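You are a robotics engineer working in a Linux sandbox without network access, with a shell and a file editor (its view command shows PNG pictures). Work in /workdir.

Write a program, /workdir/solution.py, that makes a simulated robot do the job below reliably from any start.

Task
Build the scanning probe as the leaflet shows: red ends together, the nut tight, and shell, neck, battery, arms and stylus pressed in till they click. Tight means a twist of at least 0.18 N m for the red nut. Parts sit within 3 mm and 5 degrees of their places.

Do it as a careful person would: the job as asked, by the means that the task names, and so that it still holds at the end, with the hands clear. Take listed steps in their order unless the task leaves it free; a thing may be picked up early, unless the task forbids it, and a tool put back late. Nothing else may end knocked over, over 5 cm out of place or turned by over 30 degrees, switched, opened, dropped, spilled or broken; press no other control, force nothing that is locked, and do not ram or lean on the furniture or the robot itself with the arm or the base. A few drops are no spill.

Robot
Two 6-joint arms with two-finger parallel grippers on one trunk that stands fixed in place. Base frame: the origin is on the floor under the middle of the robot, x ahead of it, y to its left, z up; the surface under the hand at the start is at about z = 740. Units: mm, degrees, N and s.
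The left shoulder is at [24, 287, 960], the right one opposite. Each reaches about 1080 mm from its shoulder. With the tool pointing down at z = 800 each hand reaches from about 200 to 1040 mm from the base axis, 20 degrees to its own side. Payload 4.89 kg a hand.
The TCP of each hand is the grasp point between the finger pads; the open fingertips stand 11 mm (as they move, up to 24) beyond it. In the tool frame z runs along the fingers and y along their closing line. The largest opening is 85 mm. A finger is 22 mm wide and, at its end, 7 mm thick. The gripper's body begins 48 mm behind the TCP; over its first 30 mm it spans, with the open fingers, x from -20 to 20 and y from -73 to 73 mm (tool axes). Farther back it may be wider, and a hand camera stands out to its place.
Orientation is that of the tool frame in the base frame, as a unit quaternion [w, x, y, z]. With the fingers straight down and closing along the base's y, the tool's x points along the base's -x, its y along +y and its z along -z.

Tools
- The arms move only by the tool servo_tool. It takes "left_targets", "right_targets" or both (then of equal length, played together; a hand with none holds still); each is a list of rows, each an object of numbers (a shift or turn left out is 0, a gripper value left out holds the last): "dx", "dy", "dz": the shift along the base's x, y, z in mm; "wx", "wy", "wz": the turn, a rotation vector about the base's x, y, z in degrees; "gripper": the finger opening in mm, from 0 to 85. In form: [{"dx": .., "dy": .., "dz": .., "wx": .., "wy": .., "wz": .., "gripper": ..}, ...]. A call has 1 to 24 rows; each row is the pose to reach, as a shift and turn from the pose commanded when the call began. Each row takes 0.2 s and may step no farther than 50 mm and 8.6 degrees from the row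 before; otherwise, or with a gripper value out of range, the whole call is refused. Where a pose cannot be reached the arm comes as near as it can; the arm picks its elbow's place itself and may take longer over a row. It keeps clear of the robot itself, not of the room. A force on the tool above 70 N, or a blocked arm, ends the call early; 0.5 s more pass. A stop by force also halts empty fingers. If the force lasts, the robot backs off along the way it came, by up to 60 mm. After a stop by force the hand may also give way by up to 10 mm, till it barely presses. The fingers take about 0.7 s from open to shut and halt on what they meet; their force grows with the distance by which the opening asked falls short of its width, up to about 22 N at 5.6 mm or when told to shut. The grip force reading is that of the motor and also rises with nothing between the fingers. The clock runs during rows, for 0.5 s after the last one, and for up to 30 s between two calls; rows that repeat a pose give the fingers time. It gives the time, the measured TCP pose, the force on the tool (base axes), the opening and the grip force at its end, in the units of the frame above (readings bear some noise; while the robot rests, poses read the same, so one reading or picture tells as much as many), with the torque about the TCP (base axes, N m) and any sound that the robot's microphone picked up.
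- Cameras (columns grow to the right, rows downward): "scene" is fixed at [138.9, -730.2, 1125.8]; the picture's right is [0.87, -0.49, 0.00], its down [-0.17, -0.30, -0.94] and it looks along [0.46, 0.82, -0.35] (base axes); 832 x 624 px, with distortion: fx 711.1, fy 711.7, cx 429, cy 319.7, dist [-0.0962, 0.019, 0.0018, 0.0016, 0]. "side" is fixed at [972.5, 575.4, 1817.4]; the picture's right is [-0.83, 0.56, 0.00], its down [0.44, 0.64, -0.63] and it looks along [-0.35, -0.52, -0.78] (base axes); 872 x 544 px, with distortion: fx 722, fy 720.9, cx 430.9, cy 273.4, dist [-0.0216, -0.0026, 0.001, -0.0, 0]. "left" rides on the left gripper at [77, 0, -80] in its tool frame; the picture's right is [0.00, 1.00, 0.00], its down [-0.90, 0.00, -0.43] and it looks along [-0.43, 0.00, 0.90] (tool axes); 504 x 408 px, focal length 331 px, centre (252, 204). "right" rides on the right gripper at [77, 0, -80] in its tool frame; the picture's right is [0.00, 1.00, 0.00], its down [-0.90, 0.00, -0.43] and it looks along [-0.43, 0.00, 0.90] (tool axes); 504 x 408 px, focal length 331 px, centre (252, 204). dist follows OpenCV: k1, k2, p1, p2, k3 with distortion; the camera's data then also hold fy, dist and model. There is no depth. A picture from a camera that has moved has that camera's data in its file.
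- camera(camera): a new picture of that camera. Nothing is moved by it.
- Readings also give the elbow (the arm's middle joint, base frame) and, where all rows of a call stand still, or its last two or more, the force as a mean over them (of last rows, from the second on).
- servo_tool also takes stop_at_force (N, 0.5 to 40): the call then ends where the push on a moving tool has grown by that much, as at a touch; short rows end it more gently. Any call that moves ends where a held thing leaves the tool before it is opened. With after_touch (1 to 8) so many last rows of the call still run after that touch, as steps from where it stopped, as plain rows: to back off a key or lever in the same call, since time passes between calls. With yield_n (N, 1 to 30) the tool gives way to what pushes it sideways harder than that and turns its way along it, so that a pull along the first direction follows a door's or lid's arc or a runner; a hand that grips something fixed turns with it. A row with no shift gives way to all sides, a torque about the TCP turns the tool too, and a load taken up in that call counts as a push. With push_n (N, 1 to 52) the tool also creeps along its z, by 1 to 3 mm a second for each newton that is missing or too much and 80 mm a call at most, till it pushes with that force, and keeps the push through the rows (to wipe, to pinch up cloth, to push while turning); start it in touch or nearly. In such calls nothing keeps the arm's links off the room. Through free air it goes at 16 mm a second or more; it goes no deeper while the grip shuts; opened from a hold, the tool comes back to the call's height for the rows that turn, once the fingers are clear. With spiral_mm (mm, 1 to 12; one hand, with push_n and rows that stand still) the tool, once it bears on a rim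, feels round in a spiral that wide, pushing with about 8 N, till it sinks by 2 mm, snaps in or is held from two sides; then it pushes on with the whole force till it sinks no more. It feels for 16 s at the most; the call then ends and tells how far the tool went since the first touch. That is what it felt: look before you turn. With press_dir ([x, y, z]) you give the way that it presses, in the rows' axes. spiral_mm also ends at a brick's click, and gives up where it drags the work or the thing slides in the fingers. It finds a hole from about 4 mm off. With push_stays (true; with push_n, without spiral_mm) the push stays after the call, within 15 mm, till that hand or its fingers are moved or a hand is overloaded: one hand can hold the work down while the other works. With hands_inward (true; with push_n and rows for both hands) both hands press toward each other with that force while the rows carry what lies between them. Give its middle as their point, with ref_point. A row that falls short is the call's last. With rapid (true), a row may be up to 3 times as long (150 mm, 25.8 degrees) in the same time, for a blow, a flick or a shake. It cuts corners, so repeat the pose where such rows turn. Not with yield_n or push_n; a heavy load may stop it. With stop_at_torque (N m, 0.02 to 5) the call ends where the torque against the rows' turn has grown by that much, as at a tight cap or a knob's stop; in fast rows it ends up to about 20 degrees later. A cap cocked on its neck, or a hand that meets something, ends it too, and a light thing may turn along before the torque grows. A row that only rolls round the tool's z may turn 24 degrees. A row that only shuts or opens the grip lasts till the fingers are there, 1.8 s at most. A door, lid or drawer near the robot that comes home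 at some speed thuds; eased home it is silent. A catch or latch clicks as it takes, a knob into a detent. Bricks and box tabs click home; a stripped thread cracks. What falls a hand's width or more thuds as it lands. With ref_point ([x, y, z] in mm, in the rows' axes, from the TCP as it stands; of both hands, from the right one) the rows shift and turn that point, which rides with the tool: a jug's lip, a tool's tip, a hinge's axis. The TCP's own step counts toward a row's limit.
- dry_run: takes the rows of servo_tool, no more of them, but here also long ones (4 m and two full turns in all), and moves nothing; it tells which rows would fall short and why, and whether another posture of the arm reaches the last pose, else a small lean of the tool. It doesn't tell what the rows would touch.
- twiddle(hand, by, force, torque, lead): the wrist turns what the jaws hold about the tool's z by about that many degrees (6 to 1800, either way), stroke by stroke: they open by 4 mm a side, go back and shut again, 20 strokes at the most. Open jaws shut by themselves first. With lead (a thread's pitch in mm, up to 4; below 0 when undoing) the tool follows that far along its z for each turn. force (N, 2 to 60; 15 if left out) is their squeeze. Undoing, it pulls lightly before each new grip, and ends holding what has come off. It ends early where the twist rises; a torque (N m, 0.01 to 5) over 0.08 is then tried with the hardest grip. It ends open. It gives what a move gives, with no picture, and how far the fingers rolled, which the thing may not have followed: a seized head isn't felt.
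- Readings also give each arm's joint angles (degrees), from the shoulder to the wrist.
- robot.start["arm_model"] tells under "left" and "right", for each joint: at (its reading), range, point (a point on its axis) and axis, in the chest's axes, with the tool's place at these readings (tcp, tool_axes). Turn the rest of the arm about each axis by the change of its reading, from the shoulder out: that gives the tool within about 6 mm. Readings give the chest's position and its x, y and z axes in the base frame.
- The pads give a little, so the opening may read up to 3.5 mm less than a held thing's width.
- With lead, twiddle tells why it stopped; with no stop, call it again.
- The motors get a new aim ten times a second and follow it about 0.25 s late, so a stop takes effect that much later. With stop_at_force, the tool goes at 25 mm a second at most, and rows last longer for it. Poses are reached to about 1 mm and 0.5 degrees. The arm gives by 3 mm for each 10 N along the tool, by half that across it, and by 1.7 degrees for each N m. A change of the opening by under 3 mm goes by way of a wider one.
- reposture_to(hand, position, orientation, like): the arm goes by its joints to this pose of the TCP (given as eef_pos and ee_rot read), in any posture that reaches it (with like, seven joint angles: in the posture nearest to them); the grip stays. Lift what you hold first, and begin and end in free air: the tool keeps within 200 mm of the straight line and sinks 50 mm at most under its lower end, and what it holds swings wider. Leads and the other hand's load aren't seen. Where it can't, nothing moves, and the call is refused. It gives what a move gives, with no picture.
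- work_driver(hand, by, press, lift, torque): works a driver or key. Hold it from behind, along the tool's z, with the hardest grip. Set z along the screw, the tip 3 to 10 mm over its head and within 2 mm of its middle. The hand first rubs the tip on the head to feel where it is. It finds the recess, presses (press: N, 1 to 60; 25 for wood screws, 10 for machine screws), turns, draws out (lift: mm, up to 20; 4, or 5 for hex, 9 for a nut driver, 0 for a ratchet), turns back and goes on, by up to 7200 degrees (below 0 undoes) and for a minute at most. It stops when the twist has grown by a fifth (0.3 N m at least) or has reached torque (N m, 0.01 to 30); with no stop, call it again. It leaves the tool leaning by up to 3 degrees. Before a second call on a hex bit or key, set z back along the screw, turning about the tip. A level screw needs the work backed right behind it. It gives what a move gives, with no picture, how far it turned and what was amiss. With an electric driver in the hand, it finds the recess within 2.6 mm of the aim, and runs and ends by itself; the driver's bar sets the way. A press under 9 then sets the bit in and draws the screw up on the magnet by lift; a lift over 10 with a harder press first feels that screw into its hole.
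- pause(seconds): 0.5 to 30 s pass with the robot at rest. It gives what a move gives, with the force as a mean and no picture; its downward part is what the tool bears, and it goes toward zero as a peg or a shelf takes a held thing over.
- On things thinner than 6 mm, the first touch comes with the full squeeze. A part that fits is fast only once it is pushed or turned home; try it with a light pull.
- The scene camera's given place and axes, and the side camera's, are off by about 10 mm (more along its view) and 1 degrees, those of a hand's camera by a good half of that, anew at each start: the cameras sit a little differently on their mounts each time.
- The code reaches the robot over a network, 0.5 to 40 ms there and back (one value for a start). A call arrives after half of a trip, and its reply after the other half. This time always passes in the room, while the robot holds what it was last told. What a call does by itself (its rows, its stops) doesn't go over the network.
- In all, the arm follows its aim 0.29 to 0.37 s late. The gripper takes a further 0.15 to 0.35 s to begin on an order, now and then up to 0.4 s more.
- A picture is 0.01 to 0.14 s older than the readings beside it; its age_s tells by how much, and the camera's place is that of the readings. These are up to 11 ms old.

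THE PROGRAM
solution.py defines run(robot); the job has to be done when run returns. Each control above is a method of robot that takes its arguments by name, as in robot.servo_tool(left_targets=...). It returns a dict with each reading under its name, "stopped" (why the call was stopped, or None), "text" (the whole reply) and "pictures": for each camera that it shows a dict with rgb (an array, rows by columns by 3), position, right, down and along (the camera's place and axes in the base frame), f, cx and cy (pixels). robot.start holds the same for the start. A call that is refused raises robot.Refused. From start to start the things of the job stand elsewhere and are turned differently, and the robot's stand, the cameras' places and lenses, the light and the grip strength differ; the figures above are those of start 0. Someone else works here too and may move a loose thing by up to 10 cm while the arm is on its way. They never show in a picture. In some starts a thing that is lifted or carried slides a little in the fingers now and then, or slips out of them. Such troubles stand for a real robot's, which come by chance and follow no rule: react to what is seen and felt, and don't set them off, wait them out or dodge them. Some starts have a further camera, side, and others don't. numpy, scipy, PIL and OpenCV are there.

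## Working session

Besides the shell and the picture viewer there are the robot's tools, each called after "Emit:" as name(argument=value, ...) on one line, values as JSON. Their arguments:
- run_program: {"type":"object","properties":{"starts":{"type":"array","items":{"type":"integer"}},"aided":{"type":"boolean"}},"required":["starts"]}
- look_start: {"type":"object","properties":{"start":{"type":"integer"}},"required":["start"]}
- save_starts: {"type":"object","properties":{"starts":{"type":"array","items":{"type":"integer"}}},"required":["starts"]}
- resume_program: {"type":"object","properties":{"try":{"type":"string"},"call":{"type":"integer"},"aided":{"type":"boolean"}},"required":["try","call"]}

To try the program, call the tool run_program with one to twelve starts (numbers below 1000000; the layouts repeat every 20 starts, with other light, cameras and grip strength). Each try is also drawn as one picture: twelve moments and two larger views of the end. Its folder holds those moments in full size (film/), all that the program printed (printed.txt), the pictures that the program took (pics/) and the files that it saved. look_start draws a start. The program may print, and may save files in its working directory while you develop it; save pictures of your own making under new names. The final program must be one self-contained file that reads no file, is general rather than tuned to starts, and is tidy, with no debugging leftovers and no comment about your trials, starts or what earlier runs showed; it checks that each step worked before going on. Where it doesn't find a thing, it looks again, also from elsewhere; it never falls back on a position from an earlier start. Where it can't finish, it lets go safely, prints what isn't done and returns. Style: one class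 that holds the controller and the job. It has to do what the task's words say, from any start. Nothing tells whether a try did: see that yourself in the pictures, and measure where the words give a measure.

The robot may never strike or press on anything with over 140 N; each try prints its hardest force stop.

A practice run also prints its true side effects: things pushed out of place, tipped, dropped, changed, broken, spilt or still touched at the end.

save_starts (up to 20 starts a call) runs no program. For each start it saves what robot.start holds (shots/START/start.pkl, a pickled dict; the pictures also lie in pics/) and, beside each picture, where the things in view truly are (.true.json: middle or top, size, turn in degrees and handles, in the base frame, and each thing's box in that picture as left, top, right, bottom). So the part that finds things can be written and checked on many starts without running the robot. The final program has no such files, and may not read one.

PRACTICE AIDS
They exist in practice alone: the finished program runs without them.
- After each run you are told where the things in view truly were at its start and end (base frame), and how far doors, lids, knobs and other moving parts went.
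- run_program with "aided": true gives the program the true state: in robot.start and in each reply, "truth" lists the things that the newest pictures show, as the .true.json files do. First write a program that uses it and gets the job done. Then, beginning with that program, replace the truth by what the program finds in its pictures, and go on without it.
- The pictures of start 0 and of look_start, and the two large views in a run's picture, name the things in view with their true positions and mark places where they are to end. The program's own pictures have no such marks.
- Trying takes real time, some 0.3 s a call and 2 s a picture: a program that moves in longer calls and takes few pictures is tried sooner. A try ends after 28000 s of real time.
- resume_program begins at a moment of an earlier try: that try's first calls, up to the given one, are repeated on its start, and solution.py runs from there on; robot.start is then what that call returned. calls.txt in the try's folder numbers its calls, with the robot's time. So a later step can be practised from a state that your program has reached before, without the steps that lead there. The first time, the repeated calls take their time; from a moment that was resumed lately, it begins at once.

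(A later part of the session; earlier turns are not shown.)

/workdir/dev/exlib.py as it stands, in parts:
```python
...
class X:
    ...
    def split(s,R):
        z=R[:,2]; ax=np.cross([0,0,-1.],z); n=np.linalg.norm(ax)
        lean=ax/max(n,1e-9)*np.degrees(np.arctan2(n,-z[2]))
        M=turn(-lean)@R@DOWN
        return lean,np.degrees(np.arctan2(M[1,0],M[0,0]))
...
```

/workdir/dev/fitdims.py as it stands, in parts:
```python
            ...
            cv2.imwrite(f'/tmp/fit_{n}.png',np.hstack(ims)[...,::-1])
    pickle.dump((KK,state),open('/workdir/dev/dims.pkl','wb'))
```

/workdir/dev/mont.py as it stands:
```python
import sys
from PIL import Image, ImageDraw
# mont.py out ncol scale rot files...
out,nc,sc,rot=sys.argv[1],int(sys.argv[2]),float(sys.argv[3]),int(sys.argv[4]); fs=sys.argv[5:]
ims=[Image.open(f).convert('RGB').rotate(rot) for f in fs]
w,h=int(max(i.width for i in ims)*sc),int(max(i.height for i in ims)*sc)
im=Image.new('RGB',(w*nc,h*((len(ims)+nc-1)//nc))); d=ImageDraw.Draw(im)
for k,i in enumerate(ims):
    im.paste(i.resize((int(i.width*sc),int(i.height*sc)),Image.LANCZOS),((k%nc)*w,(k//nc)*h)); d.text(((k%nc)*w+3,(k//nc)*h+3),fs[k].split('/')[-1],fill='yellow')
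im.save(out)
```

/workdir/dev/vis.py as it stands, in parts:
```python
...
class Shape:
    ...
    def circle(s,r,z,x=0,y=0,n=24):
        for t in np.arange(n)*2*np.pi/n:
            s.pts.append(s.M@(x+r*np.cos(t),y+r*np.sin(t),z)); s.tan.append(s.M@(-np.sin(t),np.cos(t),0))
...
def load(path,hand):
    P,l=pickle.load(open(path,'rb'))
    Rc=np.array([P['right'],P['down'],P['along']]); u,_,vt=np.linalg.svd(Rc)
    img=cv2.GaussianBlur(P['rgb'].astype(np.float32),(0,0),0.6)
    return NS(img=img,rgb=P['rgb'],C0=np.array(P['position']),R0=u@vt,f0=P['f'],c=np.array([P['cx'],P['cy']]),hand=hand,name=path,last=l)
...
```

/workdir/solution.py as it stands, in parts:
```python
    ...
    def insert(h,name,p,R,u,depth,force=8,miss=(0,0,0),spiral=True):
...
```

Emit:
run_program(starts=[0], aided=true)

```text
start 0: the program ran to its end; ended at 745 s after 502 calls; force stops 0; side effects: none; picture: runs/009_start0/film.png
truly, at the start (base frame, mm): scanner base middle [513.0, -147.0, 755.0], turned -105.0 degrees; laser module middle [684.0, 84.0, 755.0], turned 137.0 degrees; camera module middle [753.0, -20.0, 755.0], turned -173.0 degrees; circuit board middle [540.0, 202.0, 759.0], turned -90.0 degrees; target hub middle [435.0, -341.0, 751.0], turned 171.0 degrees; scanner shell middle [400.0, 189.0, 765.0], turned -120.0 degrees; scanner neck middle [547.0, 110.0, 790.0], turned 60.0 degrees; grey battery middle [585.0, 15.0, 753.0], turned 10.0 degrees; red nut middle [633.0, -66.0, 748.0], turned -150.0 degrees; probe stylus middle [534.0, -336.0, 764.0], turned -90.0 degrees; target arm middle [652.0, -155.0, 763.0], turned -90.0 degrees; target arm middle [652.0, -205.0, 763.0], turned -90.0 degrees; target arm middle [652.0,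 -256.0, 763.0], turned -90.0 degrees; target arm middle [652.0, -306.0, 763.0], turned -90.0 degrees; module carton middle [850.0, -470.0, 770.0], turned -95.0 degrees; scanner leaflet middle [916.0, -57.0, 873.0], turned -95.0 degrees
truly, at the end (base frame, mm): scanner base middle [412.0, 17.0, 755.0], turned -104.0 degrees; laser module middle [684.0, 84.0, 755.0], turned 137.0 degrees; camera module middle [753.0, -20.0, 755.0], turned -173.0 degrees; circuit board middle [540.0, 202.0, 759.0], turned -90.0 degrees; target hub middle [426.0, 73.0, 876.0], turned 161.0 degrees; scanner shell middle [411.0, 26.0, 788.0], turned -107.0 degrees; scanner neck middle [425.0, 70.0, 851.0], turned -17.0 degrees; grey battery middle [585.0, 15.0, 753.0], turned 10.0 degrees; red nut middle [426.0, 75.0, 895.0], turned -82.0 degrees; probe stylus middle [409.0, -116.0, 748.0], turned -10.0 degrees; target arm middle [549.0, -3.0, 749.0], turned -3.0 degrees; target arm middle [618.0, -86.0, 749.0], turned 176.0 degrees; target arm middle [300.0, -200.0, 749.0], turned -3.0 degrees; target arm middle [407.0, 19.0, 882.0], turned -19.0 degrees
46] T [-0.02, -0.04, 0.01] open 16.1 21.4 
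 push gap -9.8 t 720.1 p [400.8, -110.8, 798.0] w [ 21.27 -24.79  78.52] F [0.3, -0.2, -0.6] [0.01, 0.17, -0.3] T [-0.02, 0.01, -0.01] open 16.1 22.1 
 push gap -11.5 t 721.4 p [401.9, -109.2, 798.2] w [ 21.27 -24.79  78.52] F [-0.1, -0.7, -1.0] [-0.15, 0.06, -0.48] T [0.02, 0.02, -0.04] open 16.1 22.1 
 push gap -12.9 t 722.7 p [401.5, -107.7, 797.9] w [ 21.27 -24.79  78.52] F [0.9, 0.7, -1.2] [0.32, -0.05, -0.17] T [-0.01, 0.01, -0.02] open 16.1 21.5 
 push gap -14.0 t 723.9 p [402.2, -106.7, 797.9] w [ 21.27 -24.79  78.52] F [0.4, 0.0, -0.6] [-0.16, -0.2, -0.52] T [0.01, 0.02, -0.04] open 16.1 21.2 
 push gap -14.8 t 725.2 p [401.7, -105.9, 798.5] w [ 21.27 -24.79  78.52] F [-0.2, -0.5, -1.4] [0.22, -0.1, -0.18] T [-0.01, -0.01, 0.02] open 16.1 21.7 
 push gap -15.9 t 726.5 p [402.3, -104.8, 798.3] w [ 21.27 -24.79  78.52] F [-0.8, -0.2, -0.1] [-0.03, 0.29, -0.4] T [0.02, -0.04, 0.02] open 16.1 21.9 
 push gap -17.9 t 727.7 p [402.4, -102.8, 798.3] w [ 21.27 -24.79  78.52] F [0.7, -0.5, -0.8] [-0.01, -0.05, -0.27] T [-0.03, -0.01, -0.01] open 16.1 21.8 
 push gap -17.9 t 729.0 p [402.4, -102.8, 798.4] w [ 21.27 -24.79  78.52] F [-0.3, -0.2, -0.2] [-0.05, 0.02, -0.26] T [-0.02, -0.03, -0.01] open 16.1 21.3 
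 push gap -20.2 t 730.3 p [402.5, -100.5, 798.4] w [ 21.27 -24.79  78.52] F [0.4, -0.3, -0.1] [0.04, -0.16, -0.29] T [-0.01, -0.02, -0.01] open 16.1 21.8 
left t 730.3 p [420.5, 11.2, 915.2] w [  0.    -0.36 -59.9 ] F [0.0, -0.5, 0.2] [-0.06, -0.24, -0.01] T [0.0, 0.03, 0.03] open 0.2 18.2 
pull depth 28.4 t 731.7 p [402.9, -102.0, 798.2] w [ 21.27 -24.79  78.52] F [1.0, 0.2, -1.1] [-0.28, -0.02, -0.7] T [-0.02, 0.0, -0.01] open 16.1 21.7 
pull depth 26.7 t 733.0 p [401.9, -103.6, 798.0] w [ 21.27 -24.79  78.52] F [-0.6, -0.6, -0.3] [-0.07, 0.42, 0.03] T [-0.01, -0.01, 0.0] open 16.1 21.4 
pull depth 25.8 t 734.2 p [402.6, -104.6, 798.6] w [ 21.27 -24.79  78.52] F [-0.7, 0.6, -0.7] [-0.05, -0.25, -0.21] T [0.03, -0.04, 0.01] open 16.1 21.0 
pull depth 24.8 t 735.5 p [401.9, -105.5, 798.6] w [ 21.27 -24.79  78.52] F [0.2, 0.1, -0.3] [0.07, 0.24, -0.11] T [0.0, -0.01, 0.02] open 16.1 21.9 
pull depth 23.6 t 736.8 p [402.2, -106.7, 798.4] w [ 21.27 -24.79  78.52] F [-0.7, 0.2, -0.4] [-0.35, 0.09, -0.71] T [0.0, 0.02, 0.0] open 16.1 21.3 
pull depth 22.6 t 738.0 p [402.0, -107.7, 798.4] w [ 21.27 -24.79  78.52] F [0.0, -0.2, -0.8] [-0.38, -0.23, -0.34] T [-0.01, 0.02, 0.01] open 16.1 21.9 
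real 829.5922276973724
```

```bash
cd /workdir; cut -c1-200 runs/009_start0/printed.txt | head -130
```

```text
at t 14.8 p [512.2, -147.2, 762.6] w [ 0.    0.12 74.89] F [0.2, 0.6, 0.2] None T [-0.01, 0.01, -0.01] open 71.9 0.0 
gripped t 17.8 p [512.6, -147.4, 762.9] w [-0.12  0.   74.89] F [-0.9, 0.3, -0.1] [-0.74, -0.83, 0.57] T [0.2, -0.12, 0.07] open 56.0 21.6 
lifted t 19.4 p [511.6, -146.4, 791.9] w [-0.37  0.   74.89] F [-0.2, 0.6, -4.1] [-0.35, -0.06, -3.29] T [0.02, -0.01, 0.01] open 56.0 21.9 
set t 24.4 p [420.2, -20.1, 762.6] w [ 0.38  0.   90.16] F [-0.2, -0.2, -3.6] None T [0.02, 0.05, -0.03] open 56.0 21.8 STOP
fit base [419.78 -19.96 739.96] [0. 0. 0.] -89.97
at t 48.7 p [403.1, 195.4, 774.6] w [  -0.      0.14 -120.  ] F [-1.0, 0.3, 0.0] None T [0.0, 0.03, 0.0] open 72.4 0.0 
gripped t 51.9 p [403.1, 195.5, 774.8] w [   0.14    0.28 -120.  ] F [0.5, -0.2, -0.1] [0.05, 0.06, 0.8] T [0.04, 0.02, 0.02] open 55.9 21.7 
lifted t 53.5 p [403.1, 194.4, 804.6] w [   0.14    0.28 -120.  ] F [0.9, 0.4, -1.0] [-0.26, 0.21, -0.47] T [0.03, -0.01, 0.04] open 55.9 21.7 
   NOTE 67.5 ['heard: snap']
shell in 0 gap 0.3 t 67.5 p [419.9, -19.7, 790.8] w [ -0.    -0.13 -90.32] F [-0.4, -1.3, -2.8] None T [0.14, 0.04, -0.05] open 55.9 22.1 STOP
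 push gap 0.2 t 68.8 p [419.9, -19.7, 790.7] w [ -0.     0.13 -90.32] F [0.2, 0.2, -0.4] [0.28, -0.28, -0.47] T [0.05, 0.04, 0.0] open 55.9 21.4 
 push gap 0.2 t 70.0 p [419.9, -19.7, 790.7] w [ -0.     0.13 -90.32] F [-0.5, 0.3, 2.1] [-0.22, 0.39, 2.38] T [0.06, 0.11, -0.01] open 55.9 21.6 
 push gap 0.2 t 71.3 p [419.9, -19.7, 790.7] w [ -0.     0.13 -90.32] F [-1.0, 1.5, 4.7] [-1.04, 1.05, 5.22] T [0.06, 0.1, 0.01] open 55.9 21.7 
 push gap 0.2 t 72.5 p [420.0, -19.7, 790.7] w [ -0.     0.13 -90.32] F [-1.0, 1.8, 10.4] [-1.52, 1.59, 9.91] T [0.08, 0.1, 0.01] open 55.9 20.9 
fit shell [419.07 -19.67 756.14] [ 0. -0. -0.] -90.41
at t 111.9 p [545.9, 108.8, 798.1] w [  0.12  -0.12 -30.02] F [0.5, -0.5, -0.7] None T [0.01, -0.03, 0.01] open 44.2 0.2 
gripped t 115.1 p [546.1, 108.8, 798.3] w [  0.23   0.23 -29.91] F [-0.6, 0.1, 0.0] [-0.15, 0.07, 0.26] T [0.01, 0.01, 0.02] open 27.8 21.4 
lifted t 117.0 p [546.9, 109.3, 827.9] w [ -0.23   0.35 -30.02] F [0.3, 0.0, -0.4] [-0.62, 0.08, -0.62] T [0.03, 0.01, -0.02] open 27.8 21.6 
neck in 0 gap 0.0 t 127.4 p [420.6, 14.0, 858.4] w [ -0.    -0.   -90.16] F [-0.3, -0.1, 0.5] None T [0.0, 0.0, 0.0] open 27.8 22.1 STOP
 push gap -0.1 t 128.6 p [420.6, 14.0, 858.3] w [ -0.    -0.   -90.16] F [-0.1, -0.7, 2.3] [-0.33, 0.11, 2.4] T [0.03, -0.03, 0.03] open 27.8 21.9 
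 push gap -0.3 t 129.9 p [420.8, 13.9, 858.1] w [ -0.    -0.   -90.16] F [-0.4, 0.1, 4.0] [-0.5, 0.12, 4.73] T [0.05, 0.06, 0.03] open 27.8 22.0 
   NOTE 131.2 ['heard: snap']
 push gap -0.9 t 131.2 p [420.2, 13.3, 857.5] w [  0.13  -0.13 -90.16] F [-2.4, -0.1, 6.5] [-2.03, 0.05, 5.59] T [0.02, 0.02, -0.05] open 27.8 22.3 
 push gap -0.9 t 132.4 p [420.2, 13.3, 857.5] w [  0.13  -0.13 -90.16] F [-1.6, 1.4, 10.7] [-1.82, 1.83, 9.85] T [0.05, 0.07, -0.03] open 27.8 21.5 
fit shell [419.15 -19.65 756.03] [ 0. -0. -0.] -90.38
fit neck [419.47  12.49 799.52] [0. 0. 0.] -89.97
neck in shell [-32.14   0.11  43.49]
at t 173.3 p [434.6, -341.9, 766.0] w [ 0.    0.5  81.24] F [-0.1, -0.2, -0.3] None T [0.01, -0.04, 0.01] open 62.6 0.1 
gripped t 176.5 p [434.7, -341.9, 766.2] w [-0.12  0.5  81.24] F [0.3, -0.8, 0.2] [-0.2, -0.12, -0.08] T [0.04, 0.04, 0.02] open 46.3 21.9 
lifted t 178.3 p [434.6, -340.9, 797.1] w [ 0.    0.   80.67] F [0.2, -0.1, -1.6] [-0.4, 0.18, -1.09] T [-0.02, 0.0, -0.03] open 46.3 22.0 
hub in 0 gap -1.0 t 190.6 p [420.4, 12.6, 889.3] w [-0.13 -0.13 89.35] F [0.2, -0.6, 1.4] None T [0.0, 0.02, -0.02] open 46.3 21.6 STOP
 push gap -1.0 t 191.8 p [420.4, 12.6, 889.3] w [-0.13 -0.13 89.35] F [0.0, -0.4, 2.8] [-0.47, -0.55, 2.64] T [-0.02, 0.08, 0.01] open 46.3 22.2 
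 push gap -1.0 t 193.1 p [420.4, 12.6, 889.3] w [-0.13 -0.13 89.35] F [-0.8, 0.1, 5.1] [-0.48, -0.35, 4.99] T [-0.06, 0.08, 0.05] open 46.3 21.7 
 push gap -1.0 t 194.4 p [420.4, 12.7, 889.3] w [-0.25 -0.13 89.35] F [-1.2, -0.8, 6.6] [-1.15, -0.77, 7.67] T [-0.07, 0.11, 0.0] open 46.3 22.6 
 push gap -1.1 t 195.6 p [420.4, 12.8, 889.2] w [-0.13  0.   89.35] F [-2.0, -0.8, 10.4] [-0.96, -1.28, 9.7] T [-0.14, 0.12, 0.0] open 46.3 22.3 
at t 213.5 p [631.8, -67.1, 769.3] w [-0.11 -0.34 -0.23] F [-0.3, 0.1, 0.2] None T [0.0, -0.02, 0.01] open 42.5 0.1 
gripped t 216.4 p [631.8, -67.2, 769.4] w [-0.11 -0.34 -0.23] F [0.2, -0.5, 0.2] [0.14, -0.19, 0.31] T [0.04, -0.04, 0.01] open 26.6 21.8 
lifted t 218.1 p [632.1, -65.5, 798.5] w [0.23 0.11 0.34] F [-0.8, 0.0, 0.5] [-0.31, -0.13, -0.3] T [-0.01, 0.0, 0.04] open 26.6 21.9 
nut down, seat [419.47  12.49 914.96] t 232.2 p [420.3, 12.9, 926.7] w [  -0.33   -0.33 -164.94] F [0.8, 0.7, -0.7] None T [0.01, -0.04, -0.01] open 26.6 21.7 STOP
turn a t 234.7 p [419.3, 13.0, 921.9] w [ 0.    0.   25.07] F [-2.3, -0.2, 4.9] None T [-0.02, 0.05, 0.0] open 26.6 21.8 
turn b t 236.8 p [420.1, 14.2, 921.5] w [   0.4    -0.13 -104.95] F [2.6, 4.9, 4.1] None T [0.12, -0.06, 0.05] open 26.6 21.6 
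turn a t 251.1 p [419.7, 13.8, 921.0] w [-0.12 -0.35 25.07] F [1.5, 4.3, 3.0] None T [0.12, -0.04, 0.01] open 27.0 21.5 
turn b t 253.2 p [419.4, 12.2, 920.6] w [   0.13   -0.13 -104.95] F [1.4, -1.3, 2.3] None T [0.02, -0.03, 0.04] open 27.0 21.8 
turn a t 267.7 p [419.9, 13.7, 920.3] w [-0.23 -0.58 25.07] F [1.2, 2.5, 4.3] None T [0.05, 0.04, 0.04] open 26.6 21.7 
turn b t 269.8 p [419.4, 12.4, 919.6] w [  -0.26   -0.   -105.11] F [1.6, -1.7, 3.4] None T [0.0, -0.01, 0.02] open 26.6 21.6 
turn a t 284.1 p [419.9, 13.5, 919.1] w [-0.12 -0.46 25.18] F [2.3, 1.8, 4.4] None T [0.09, 0.04, 0.04] open 27.1 21.8 
turn b t 286.2 p [419.2, 12.4, 918.7] w [   0.13   -0.   -104.86] F [1.7, -1.4, 3.0] None T [-0.02, -0.05, 0.01] open 27.1 22.5 
turn a t 300.7 p [420.2, 13.2, 918.8] w [-0.23 -0.12 24.96] F [1.2, 2.2, 4.1] None T [0.13, -0.01, 0.01] open 26.8 21.8 
turn b t 302.8 p [420.1, 13.0, 918.3] w [  -0.26   -0.   -104.95] F [-0.4, 0.6, 3.7] None T [0.03, 0.06, 0.03] open 26.8 22.0 
turn a t 317.3 p [419.9, 13.5, 918.4] w [ 0.12  0.   25.18] F [2.9, 4.5, 3.5] None T [0.08, -0.07, 0.05] open 26.8 21.6 
turn b t 319.4 p [418.8, 12.2, 917.5] w [  -0.     -0.   -104.95] F [-1.1, -1.0, 2.9] None T [0.02, -0.02, 0.04] open 26.8 21.9 
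turn a t 333.9 p [419.6, 13.3, 917.3] w [ 0.    0.35 24.96] F [-1.4, 0.4, 3.3] None T [-0.01, 0.05, 0.01] open 26.5 21.1 
turn b t 336.0 p [419.8, 13.5, 916.7] w [   0.4     0.4  -105.11] F [0.3, 2.4, 3.8] None T [0.03, 0.01, 0.01] open 26.5 21.3 
   NOTE 350.4 ['stopped in row 9 (right hand): the torque grew by the amount asked; the commanded pose is now the measured one']
turn a t 350.4 p [419.5, 13.1, 915.4] w [ 0.    0.12 40.24] F [-0.6, -1.2, 1.3] None T [0.05, -0.03, -0.03] open 26.0 21.9 STOP
   NOTE 351.6 ['heard: pop']
pushed t 351.6 p [420.0, 13.4, 912.9] w [ 0.   0.  40.5] F [-2.8, -2.7, 12.0] [-2.05, -1.93, 10.65] T [-0.01, 0.04, 0.0] open 26.0 22.0 
tighten t 353.1 p [420.0, 13.4, 912.7] w [ 0.12 -0.23 37.45] F [-1.8, -0.6, 14.4] [-2.94, -2.43, 14.33] T [-0.02, 0.02, 0.01] open 26.0 21.9 
tighten t 354.6 p [420.1, 13.6, 912.5] w [-0.12 -0.12 34.44] F [-2.3, 0.1, 13.6] [-2.99, -1.03, 13.96] T [-0.02, 0.01, 0.06] open 26.0 22.2 
tighten t 356.0 p [420.1, 13.6, 912.6] w [ 0.35  0.   31.43] F [-2.7, -0.6, 15.9] [-2.06, -1.47, 15.77] T [-0.05, 0.01, 0.05] open 26.0 21.4 
tighten t 357.5 p [420.0, 13.7, 912.6] w [ 0.12  0.   28.49] F [-0.8, -0.1, 12.6] [-2.07, -0.66, 14.95] T [0.03, -0.06, 0.03] open 26.0 21.7 
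tighten t 359.0 p [420.2, 13.8, 912.3] w [ 0.   -0.23 25.54] F [-4.3, -3.5, 16.3] [-2.09, -1.35, 15.03] T [-0.08, 0.05, 0.08] open 26.0 21.9 
tighten t 360.4 p [420.0, 13.8, 912.2] w [-0.12 -0.23 22.37] F [-2.0, -0.5, 13.9] [-2.19, -0.41, 14.28] T [-0.01, 0.04, 0.06] open 26.0 21.7 
tighten t 361.9 p [420.1, 13.7, 911.6] w [ 0.12 -0.12 19.58] F [-1.8, -0.3, 15.5] [-1.87, -0.43, 15.06] T [0.02, 0.02, 0.1] open 26.4 21.8 
tighten t 363.4 p [420.0, 13.8, 911.3] w [ 0.   -0.23 16.68] F [-1.4, -1.2, 13.2] [-1.79, -0.35, 14.33] T [-0.05, 0.09, 0.13] open 26.4 21.2 
tighten t 364.8 p [420.2, 14.0, 909.3] w [ 0.   -0.11 13.44] F [-0.8, 0.5, 12.3] [-1.32, 0.1, 12.65] T [0.01, 0.0, 0.11] open 26.4 21.8 
tighten t 366.3 p [420.3, 13.9, 908.9] w [ 0.   -0.23 10.91] F [-1.8, -0.3, 13.6] [-1.35, 0.33, 14.07] T [-0.12, 0.12, 0.31] open 26.4 21.8 
fit shell [419.43 -20.   756.11] [ 0. -0. -0.] -91.32
fit hub [420.36  12.46 864.22] [-0.  0. -0.] -91.7
fit nut [420.36  11.74 885.81] [-0.  0.  0.] -0.66
holds nut t 388.2 p [420.4, 11.8, 915.5] w [ -0.24  -0.24 -59.9 ] F [1.1, 0.7, 0.5] [0.45, 0.18, 0.15] T [-0.03, -0.01, 0.0] open 26.7 21.7 
gripped t 397.7 p [641.2, -305.8, 777.2] w [  0.12 -30.13   0.12] F [0.3, -0.1, 0.7] [0.07, 0.09, 0.08] T [0.03, 0.0, 0.01] open 14.0 21.7 
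   NOTE 412.8 ['heard: snap']
arm0 in 0 gap 0.2 t 412.8 p [418.8, -54.9, 888.3] w [ 23.19 -23.83  86.35] F [-0.8, 1.1, -0.2] None T [-0.06, 0.01, 0.04] open 14.0 21.6 STOP
 push gap 0.2 t 414.1 p [418.7, -54.9, 888.5] w [ 23.18 -23.69  86.45] F [-0.5, 0.3, -2.4] [-0.45, 0.3, -2.79] T [-0.07, 0.04, -0.02] open 14.0 21.5 
 push gap -0.6 t 415.4 p [418.9, -54.1, 888.5] w [ 23.04 -23.68  86.38] F [0.2, -4.0, -3.2] [-0.58, -3.69, -3.67] T [-0.11, -0.01, 0.03] open 14.0 22.4 
 push gap -0.8 t 416.6 p [419.1, -53.9, 888.5] w [ 23.04 -23.68  86.38] F [-0.9, -7.1, -1.3] [-1.08, -7.65, -0.88] T [-0.11, 0.02, 0.08] open 14.0 21.3 
 push gap -1.1 t 417.9 p [418.9, -53.6, 888.7] w [ 22.91 -23.68  86.39] F [0.1, -9.2, -0.2] [-0.03, -9.27, -0.82] T [-0.17, -0.02, 0.01] open 14.0 21.5 
 push gap -1.9 t 419.1 p [419.0, -52.8, 889.1] w [ 22.79 -23.56  86.42] F [-1.2, -11.2, 0.2] [-0.86, -11.62, -0.63] T [-0.22, 0.01, 0.05] open 14.0 22.0 
left t 419.1 p [421.0, 13.9, 915.5] w [ -0.12   0.   -59.75] F [1.3, 7.0, 0.5] [0.67, 7.01, 1.09] T [0.05, 0.08, 0.04] open 26.7 22.2 
pull depth 13.2 t 420.6 p [419.2, -53.0, 888.9] w [ 22.91 -23.68  86.39] F [-1.3, -9.3, -1.6] [-1.52, -9.25, -1.54] T [-0.19, -0.02, 0.06] open 14.0 21.4 
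pull depth 13.0 t 421.9 p [419.1, -53.2, 888.7] w [ 23.04 -23.68  86.38] F [-0.1, -6.0, -2.2] [-0.57, -6.09, -1.2] T [-0.12, -0.02, 0.07] open 14.0 21.6 
pull depth 12.5 t 423.1 p [418.6, -53.7, 888.4] w [ 23.04 -23.94  86.27] F [1.0, -3.2, -2.5] [0.6, -3.65, -2.14] T [-0.08, 0.01, 0.0] open 14.0 21.6 
pull depth 12.1 t 424.4 p [418.6, -54.1, 888.5] w [ 22.91 -23.68  86.39] F [-0.5, -3.3, -4.2] [0.0, -2.52, -3.75] T [-0.15, -0.01, 0.01] open 14.0 21.6 
pull depth 11.3 t 425.6 p [419.0, -54.9, 888.6] w [ 23.19 -23.83  86.35] F [-2.1, 1.9, -3.4] [-0.87, 1.71, -3.61] T [-0.11, 0.0, 0.03] open 14.0 21.9 
pull depth 10.8 t 426.9 p [418.8, -55.4, 888.3] w [ 23.31 -23.83  86.34] F [0.1, 5.1, -3.5] [-0.3, 5.29, -3.61] T [-0.04, 0.05, 0.0] open 14.0 21.4 
rotate t 445.6 p [419.8, 12.8, 915.1] w [-0.34  0.11  0.46] F [-0.1, 0.4, 0.7] None T [0.03, 0.0, 0.18] open 26.7 22.0 
rotate t 447.2 p [420.6, 12.8, 915.0] w [  0.     0.   -29.43] F [1.9, 3.2, 0.2] None T [0.02, -0.1, 0.21] open 26.1 21.6 
rotate t 448.9 p [420.1, 13.4, 915.8] w [  0.12  -0.12 -59.9 ] F [2.0, 1.9, 1.2] None T [0.1, -0.06, 0.03] open 26.1 21.5 
fit hub [421.52   8.15 864.12] [-0. -0.  0.] -100.31
gripped t 464.9 p [642.1, -255.4, 776.8] w [  0.23 -29.66   0.  ] F [-0.8, 0.1, 0.8] [0.01, 0.06, -0.16] T [-0.02, 0.03, 0.01] open 14.2 21.9 
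   NOTE 474.0 ['stopped in row 1 (left hand): the held thing left the tool; the commanded pose is now the measured one']
arm1 in 0 gap -3.9 t 480.0 p [411.2, -53.4, 889.1] w [ 20.86 -24.75  77.9 ] F [-0.5, -2.3, -0.4] None T [-0.06, 0.01, 0.05] open 13.4 22.0 
 push gap -5.1 t 481.3 p [411.6, -52.3, 889.2] w [ 20.72 -24.74  77.75] F [-0.8, -0.1, -0.4] [-0.7, -1.15, -0.46] T [0.0, -0.02, 0.02] open 13.4 21.7 
 push gap -6.5 t 482.5 p [411.8, -50.9, 889.1] w [ 20.72 -24.74  77.75] F [-0.6, -3.9, -0.7] [-0.37, -3.43, -0.56] T [0.02, 0.02, -0.04] open 13.4 21.6 
 push gap -7.4 t 483.8 p [411.7, -49.9, 889.0] w [ 20.72 -24.74  77.75] F [-0.5, -5.7, -0.1] [-0.43, -5.2, -0.24] T [0.0, -0.01, -0.01] open 13.4 22.2 
 push gap -7.9 t 485.1 p [411.8, -49.4, 889.0] w [ 20.72 -24.74  77.75] F [0.7, -7.1, 0.0] [-0.91, -6.2, -0.22] T [0.02, 0.02, 0.0] open 13.4 21.7 
 push gap -8.4 t 486.3 p [411.9, -49.0, 889.1] w [ 20.73 -24.62  77.76] F [-0.5, -6.8, -1.7] [-0.68, -6.91, -0.3] T [0.03, -0.02, 0.02] open 13.4 20.8 
 push gap -9.2 t 487.6 p [412.6, -48.3, 889.1] w [ 20.73 -24.62  77.76] F [-1.7, -8.9, -1.2] [-1.71, -8.92, -0.67] T [0.01, 0.0, -0.02] open 13.4 21.6 
 push gap -9.7 t 488.9 p [412.9, -47.8, 889.1] w [ 20.73 -24.62  77.76] F [-1.7, -10.2, -0.6] [-2.27, -9.59, -0.75] T [0.02, -0.03, 0.0] open 13.4 21.9 
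 push gap -10.9 t 490.1 p [412.8, -46.6, 889.0] w [ 20.71 -24.6   77.69] F [-1.9, -13.1, -1.2] [-2.22, -12.52, -0.59] T [-0.03, 0.02, 0.0] open 13.4 21.8 
left t 490.1 p [420.3, 15.7, 914.3] w [  0.6    0.24 -59.75] F [2.2, 11.3, 0.3] [1.96, 11.71, 0.28] T [0.26, -0.02, 0.06] open 0.0 17.6 
pull depth 21.9 t 491.6 p [412.7, -47.1, 889.0] w [ 20.72 -24.61  77.6 ] F [-1.8, -10.9, -1.8] [-1.97, -10.37, -0.62] T [0.02, -0.05, 0.01] open 13.4 22.1 
pull depth 21.1 t 492.8 p [412.5, -47.8, 889.0] w [ 20.72 -24.61  77.6 ] F [-1.0, -8.7, -0.2] [-0.96, -8.29, -0.55] T [0.01, -0.02, 0.01] open 13.4 21.7 
pull depth 20.5 t 494.1 p [412.5, -48.4, 888.8] w [ 20.72 -24.61  77.6 ] F [-1.2, -6.4, 0.5] [-0.29, -7.13, -0.7] T [-0.01, -0.02, -0.04] open 13.4 21.8 
pull depth 19.9 t 495.3 p [412.3, -49.0, 888.9] w [ 20.72 -24.74  77.75] F [-0.6, -5.4, -0.7] [-1.32, -5.78, -0.42] T [0.0, 0.03, 0.0] open 13.4 21.8 
pull depth 19.1 t 496.6 p [412.2, -49.8, 888.9] w [ 20.72 -24.74  77.75] F [-0.9, -4.2, 0.4] [-0.92, -3.95, -0.36] T [0.0, -0.02, -0.01] open 13.4 21.9 
pull depth 18.5 t 497.9 p [411.9, -50.4, 888.8] w [ 20.72 -24.74  77.75] F [0.0, -2.5, -1.4] [-0.74, -2.71, -0.29] T [-0.01, 0.02, 0.03] open 13.4 22.0 
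   NOTE 500.2 ['heard: thud']
rotate t 517.2 p [420.0, 12.0, 915.0] w [-0.11  0.23 -0.34] F [-0.9, -0.2, 0.1] None T [-0.01, 0.02, 0.0] open 0.0 18.1 
rotate t 518.9 p [420.4, 12.9, 914.8] w [ -0.12   0.12 -30.27] F [0.2, 0.3, 0.0] None T [0.01, 0.02, 0.01] open 0.0 17.6 
rotate t 520.6 p [419.8, 12.1, 914.9] w [ -0.12   0.24 -60.26] F [-0.5, -0.2, 0.1] None T [0.03, 0.0, 0.01] open 0.0 17.5 
fit hub [421.25   8.51 864.11] [0. 0. 0.] -97.53
gripped t 536.6 p [641.3, -205.4, 777.0] w [ -0.23 -29.8    0.  ] F [0.7, 0.0, 0.4] [0.09, 0.07, -0.1] T [0.02, -0.02, 0.01] open 13.9 22.1 
arm2 in 0 gap -3.6 t 551.5 p [412.4, -54.4, 888.1] w [ 21.22 -24.76  80.34] F [0.7, 0.0, -2.1] None T [0.01, 0.01, 0.0] open 13.9 22.2 
 push gap -4.6 t 552.8 p [413.0, -53.4, 888.1] w [ 21.22 -24.76  80.34] F [-0.1, 0.7, -0.9] [-0.03, 0.07, -0.35] T [-0.03, 0.0, -0.02] open 13.9 22.1 
 push gap -6.0 t 554.0 p [412.3, -51.9, 889.1] w [ 21.22 -24.76  80.34] F [-0.1, 0.4, -1.1] [0.24, -0.18, -0.32] T [-0.01, 0.01, 0.01] open 13.9 21.6 
 push gap -6.9 t 555.3 p [412.9, -51.1, 889.1] w [ 21.22 -24.76  80.34] F [0.1, 0.5, 0.2] [0.03, 0.01, -0.35] T [0.0, 0.01, -0.06] open 13.9 21.7 
 push gap -8.9 t 556.5 p [413.0, -49.1, 888.9] w [ 21.22 -24.76  80.34] F [-0.8, 0.2, -0.4] [-0.08, 0.27, -0.13] T [0.01, -0.02, -0.02] open 13.9 21.6 
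 push gap -10.1 t 557.8 p [413.5, -48.0, 888.9] w [ 21.22 -24.76  80.34] F [-0.3, 0.0, -0.4] [0.29, 0.0, -0.27] T [-0.02, -0.01, -0.01] open 13.9 21.5 
 push gap -11.0 t 559.1 p [413.2, -47.0, 888.9] w [ 21.22 -24.76  80.34] F [0.8, 0.6, -1.2] [-0.04, 0.09, -0.41] T [0.01, 0.03, 0.03] open 13.9 22.3 
 push gap -12.2 t 560.3 p [413.8, -45.9, 888.8] w [ 21.22 -24.76  80.34] F [0.1, -0.1, -0.7] [0.18, 0.34, -0.26] T [0.02, -0.01, 0.0] open 13.9 21.4 
 push gap -12.9 t 561.6 p [414.3, -45.2, 888.7] w [ 21.22 -24.76  80.34] F [-0.6, 0.0, 0.2] [-0.06, -0.13, -0.2] T [0.0, -0.03, -0.01] open 13.9 21.8 
 push gap -14.1 t 562.9 p [413.8, -44.0, 888.6] w [ 21.22 -24.76  80.34] F [-0.2, -0.3, 0.3] [0.25, -1.06, -0.34] T [0.0, -0.01, 0.04] open 13.9 21.9 
 push gap -14.8 t 564.1 p [414.2, -43.3, 888.9] w [ 21.22 -24.76  80.34] F [-0.5, -0.6, -0.6] [-0.51, -0.75, -0.33] T [-0.02, -0.01, 0.02] open 13.9 22.1 
 push gap -16.6 t 565.4 p [414.0, -41.5, 889.4] w [ 21.22 -24.76  80.34] F [-0.2, -0.1, -1.1] [0.2, -0.34, -1.01] T [0.0, -0.02, -0.02] open 13.9 22.2 
 push gap -17.3 t 566.6 p [414.5, -40.8, 889.3] w [ 21.22 -24.76  80.34] F [-0.2, -0.8, -0.1] [-0.06, -1.03, -0.41] T [0.01, -0.02, -0.01] open 13.9 22.2 
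 push gap -19.0 t 567.9 p [414.3, -39.1, 889.1] w [ 21.22 -24.76  80.34] F [0.0, -0.2, -0.1] [0.0, -1.0, -0.23] T [0.0, -0.03, 0.02] open 13.9 21.7 
 push gap -20.6 t 569.2 p [415.3, -37.6, 889.1] w [ 21.22 -24.76  80.34] F [-0.2, -1.5, 0.1] [0.34, -0.85, -0.25] T [0.01, 0.01, -0.01] open 13.9 21.8 
left t 569.2 p [419.9, 12.1, 915.0] w [ -0.12   0.24 -60.16] F [0.8, -0.5, 0.3] [-0.02, 0.06, -0.11] T [0.01, 0.01, -0.03] open 0.0 17.9 
```

```bash
cd /workdir; grep -n "heard" runs/009_start0/printed.txt; python3 dev/mont.py /tmp/m.png 4 1 180 runs/009_start0/{nut_above,nut_0,nut_6,nut_on,arm0_near,arm0_nearL,arm0_in,rot0,arm1_far,arm1_near,arm1_nearL,rot1}.png
```

```text
9:   NOTE 67.5 ['heard: snap']
22:   NOTE 131.2 ['heard: snap']
56:   NOTE 351.6 ['heard: pop']
73:   NOTE 412.8 ['heard: snap']
109:   NOTE 500.2 ['heard: thud']
137:   NOTE 579.3 ['heard: thud']
165:   NOTE 657.6 ['heard: thud']
```

View /tmp/m.png

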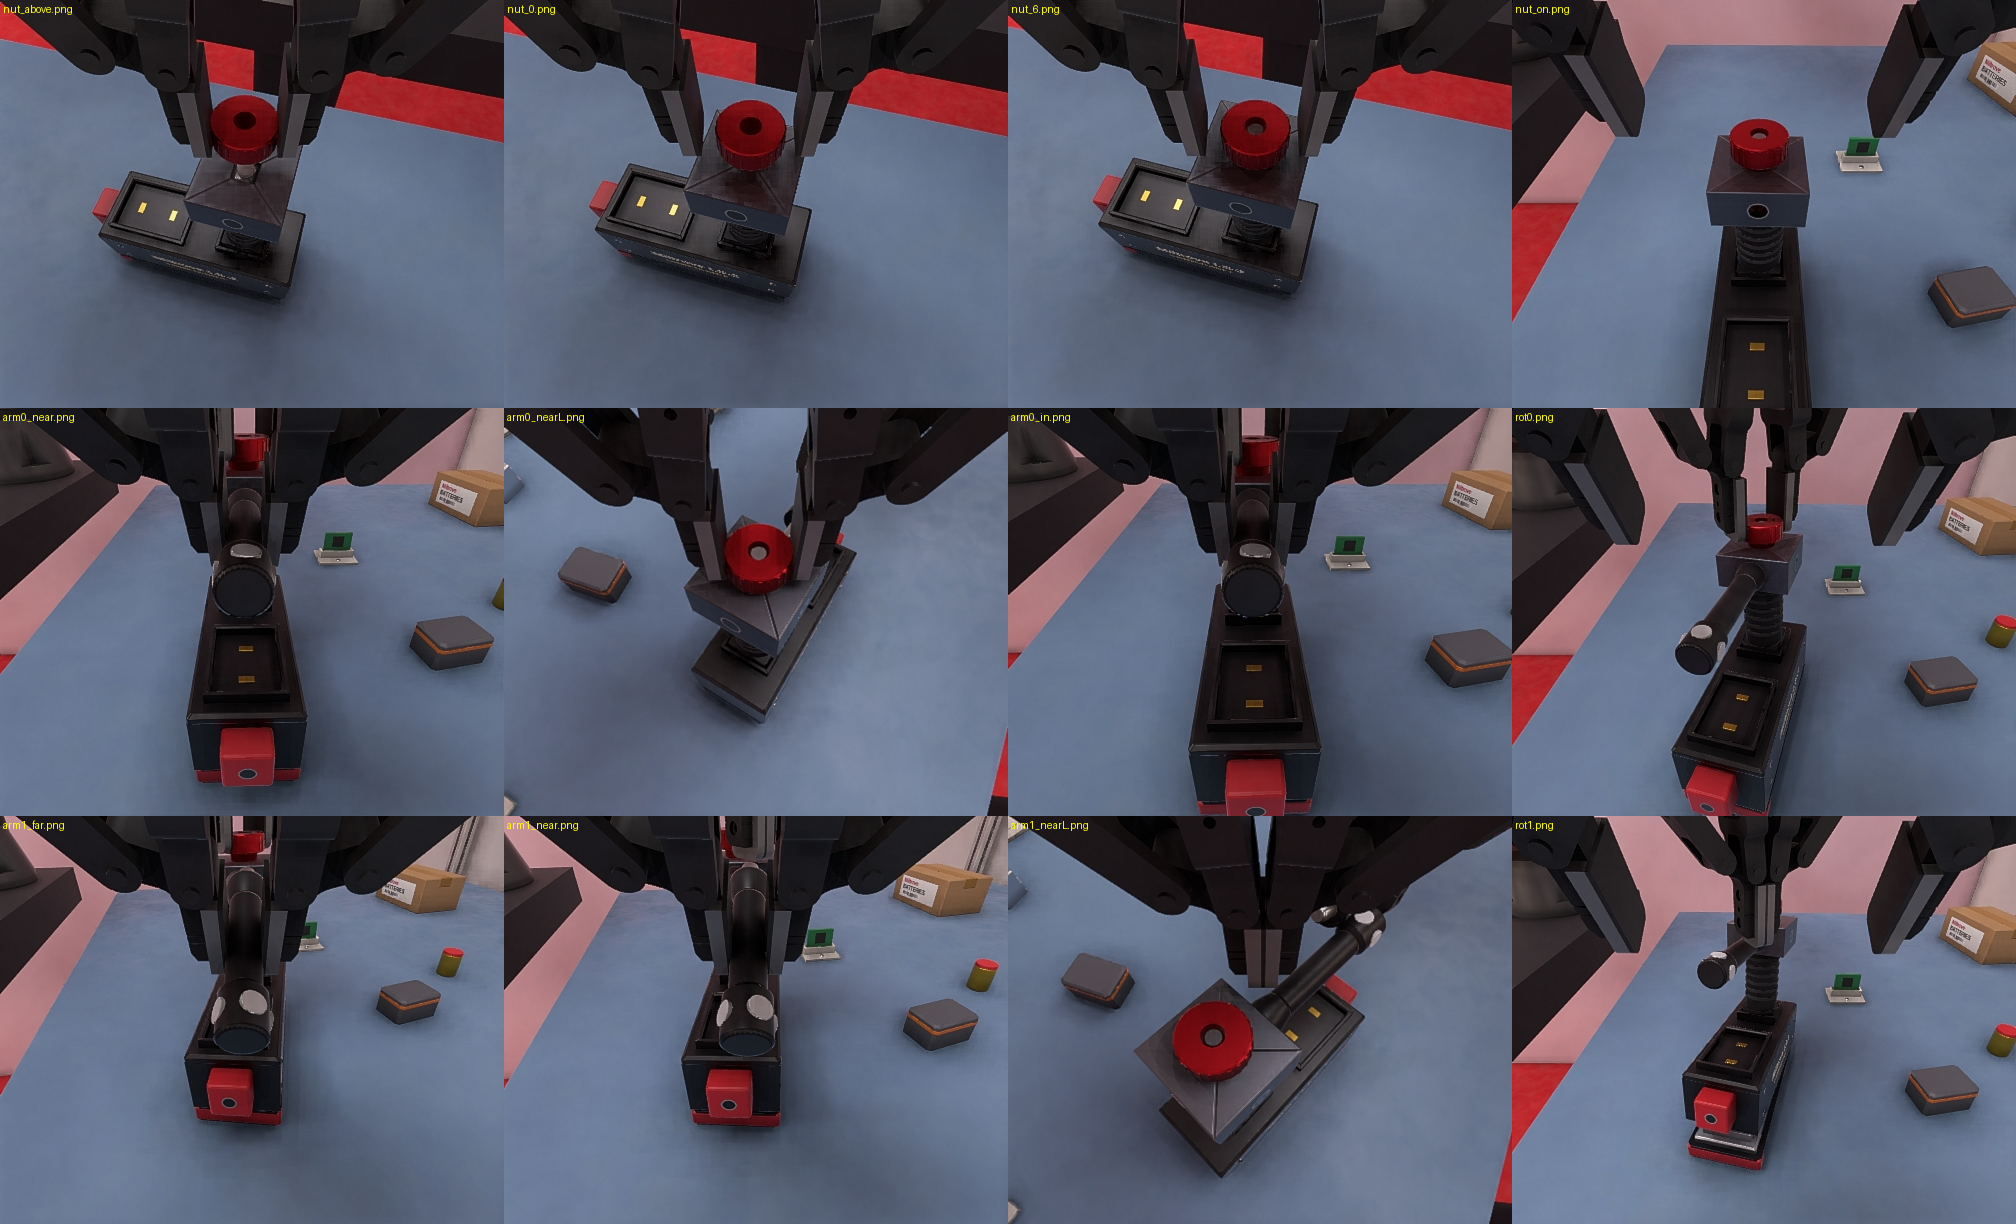

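```bash
cd /workdir
cat shots/3/pics/000_scene.true.json | head -c 1200; echo; python3 - <<'EOF'
import json,glob,numpy as np
for n in range(20):
    T={}
    for f in glob.glob(f'shots/{n}/pics/*.true.json'):
        d=json.load(open(f)); d=d if isinstance(d,list) else d.get('things',d)
        for t in d: T[(t['name'],tuple(t.get('middle') or t.get('top')))]=t
    s=''
    for (a,p),t in sorted(T.items()):
        if a=='target arm' or 'stylus' in a: continue
        r=min(np.hypot(p[0]-60,p[1]-420),np.hypot(p[0]-60,p[1]+420))
        s+=f"{a.split()[-1][:4] if a.split()[-1]!='module' else a[:3]}({p[0]:.0f},{p[1]:.0f}"+(f",{t.get('turn',t.get('turned'))}" if 'leaf' in a else '')+(f" R{r:.0f}" if r>800 and 'leaf' not in a and 'carton' not in a else '')+') '
    print(n,s)
EOF
```

```text
{"time_s": 0.0, "things": [{"name": "scanner base", "centre": [589.0, -49.0, 755.0], "size": [140.0, 56.0, 30.0], "yaw": -103.0, "tilt": 0, "foot_top_z": [740.0, 770.0], "box": [483, 282, 564, 347]}, {"name": "laser module", "centre": [858.0, 95.0, 755.0], "size": [22.0, 22.0, 30.0], "yaw": -162.0, "tilt": 0, "foot_top_z": [740.0, 770.0], "box": [311, 304, 328, 329]}, {"name": "camera module", "centre": [764.0, 208.0, 755.0], "size": [30.0, 30.0, 30.0], "yaw": 162.0, "tilt": 0, "foot_top_z": [740.0, 770.0], "box": [318, 363, 351, 398]}, {"name": "circuit board", "centre": [690.0, 352.0, 759.0], "size": [4.0, 34.0, 31.0], "yaw": -90.0, "tilt": 0, "foot_top_z": [744.0, 775.0], "box": [310, 455, 338, 481]}, {"name": "target hub", "centre": [686.0, 137.0, 751.0], "size": [46.0, 46.0, 22.0], "yaw": -49.0, "tilt": 0, "foot_top_z": [740.0, 762.0], "box": [390, 348, 433, 387]}, {"name": "scanner shell", "centre": [827.0, 376.0, 765.0], "size": [156.0, 56.0, 51.0], "yaw": 98.0, "tilt": 0, "foot_top_z":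 [740.0, 791.0], "box": [160, 386, 269, 503]}, {"name": "scanner neck", "centre": [902.0, 206.0, 790.0], "size": [28.0, 28.0, 100.0], "yaw": 75.0, "tilt": 0, "foot_top_z": [740.0, 840.0], "boxTraceback (most recent call last):
  File "<stdin>", line 6, in <module>
TypeError: 'NoneType' object is not iterable
```

```bash
cd /workdir; cat > dev/truth.py <<'EOF'
import json,glob,numpy as np
SH={'scanner base':'base','laser module':'laser','camera module':'camera','circuit board':'board','target hub':'hub','scanner shell':'shell','scanner neck':'neck','grey battery':'battery','red nut':'nut','probe stylus':'stylus','target arm':'arm','scanner leaflet':'leaflet'}
def truth(n):
    T={}
    for f in glob.glob(f'/workdir/shots/{n%20}/pics/*.true.json'):
        for t in json.load(open(f))['things']: T[(SH.get(t['name'],'carton'),tuple(t['centre']))]=t
    return [(a,np.array(p),t['yaw'],t['size']) for (a,p),t in sorted(T.items())]
EOF
python3 - <<'EOF'
import sys; sys.path.insert(0,'/workdir/dev')
from truth import *
import cv2
im=np.full((4*380,5*400,3),255,np.uint8)
for n in range(20):
    ox,oy=(n%5)*400,(n//5)*380
    P=lambda p:(int(ox+200-p[1]*0.33),int(oy+370-(p[0]-200)*0.35))
    for h in (1,-1): cv2.ellipse(im[oy:oy+380,ox:ox+400],(int(200-h*420*.33),int(370+140*.35)),(int(880*.33),int(880*.35)),0,0,360,(200,200,200))
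    far=''
    for a,p,y,s in truth(n):
        c,si=np.cos(np.radians(y)),np.sin(np.radians(y))
        q=[p[:2]+np.array([[c,-si],[si,c]])@[i*s[0]/2,j*s[1]/2] for i,j in((1,1),(1,-1),(-1,-1),(-1,1))]
        cv2.polylines(im,[np.array([P(x) for x in q])],True,(0,0,255) if a in('leaflet','carton') else (0,0,0))
        if a not in('arm','stylus'): cv2.putText(im,a[:3],P(p),0,0.35,(255,0,0))
        r=min(np.hypot(p[0]-60,p[1]-420),np.hypot(p[0]-60,p[1]+420))
        if r>830 and a not in('leaflet','carton'): far+=f' {a}{p[:2]} R{r:.0f}'
    cv2.putText(im,str(n),(ox+5,oy+20),0,0.7,(0,0,0)); cv2.circle(im,P((400,-20)),40,(0,160,0)); cv2.rectangle(im,(ox,oy),(ox+400,oy+380),(0,0,0))
    print(n,len(truth(n)),far)
cv2.imwrite('/tmp/lay.png',im)
EOF
```

```text
0 16 
1 16 
2 16 
3 14  arm[802.  -4.] R851 laser[858.  95.] R862 neck[902. 206.] R869
4 16 
5 16 
6 15 
7 16 
8 16 
9 16 
10 16 
11 16 
12 16 
13 14 
14 14 
15 15 
16 16 
17 14 
18 16 
19 16 
```

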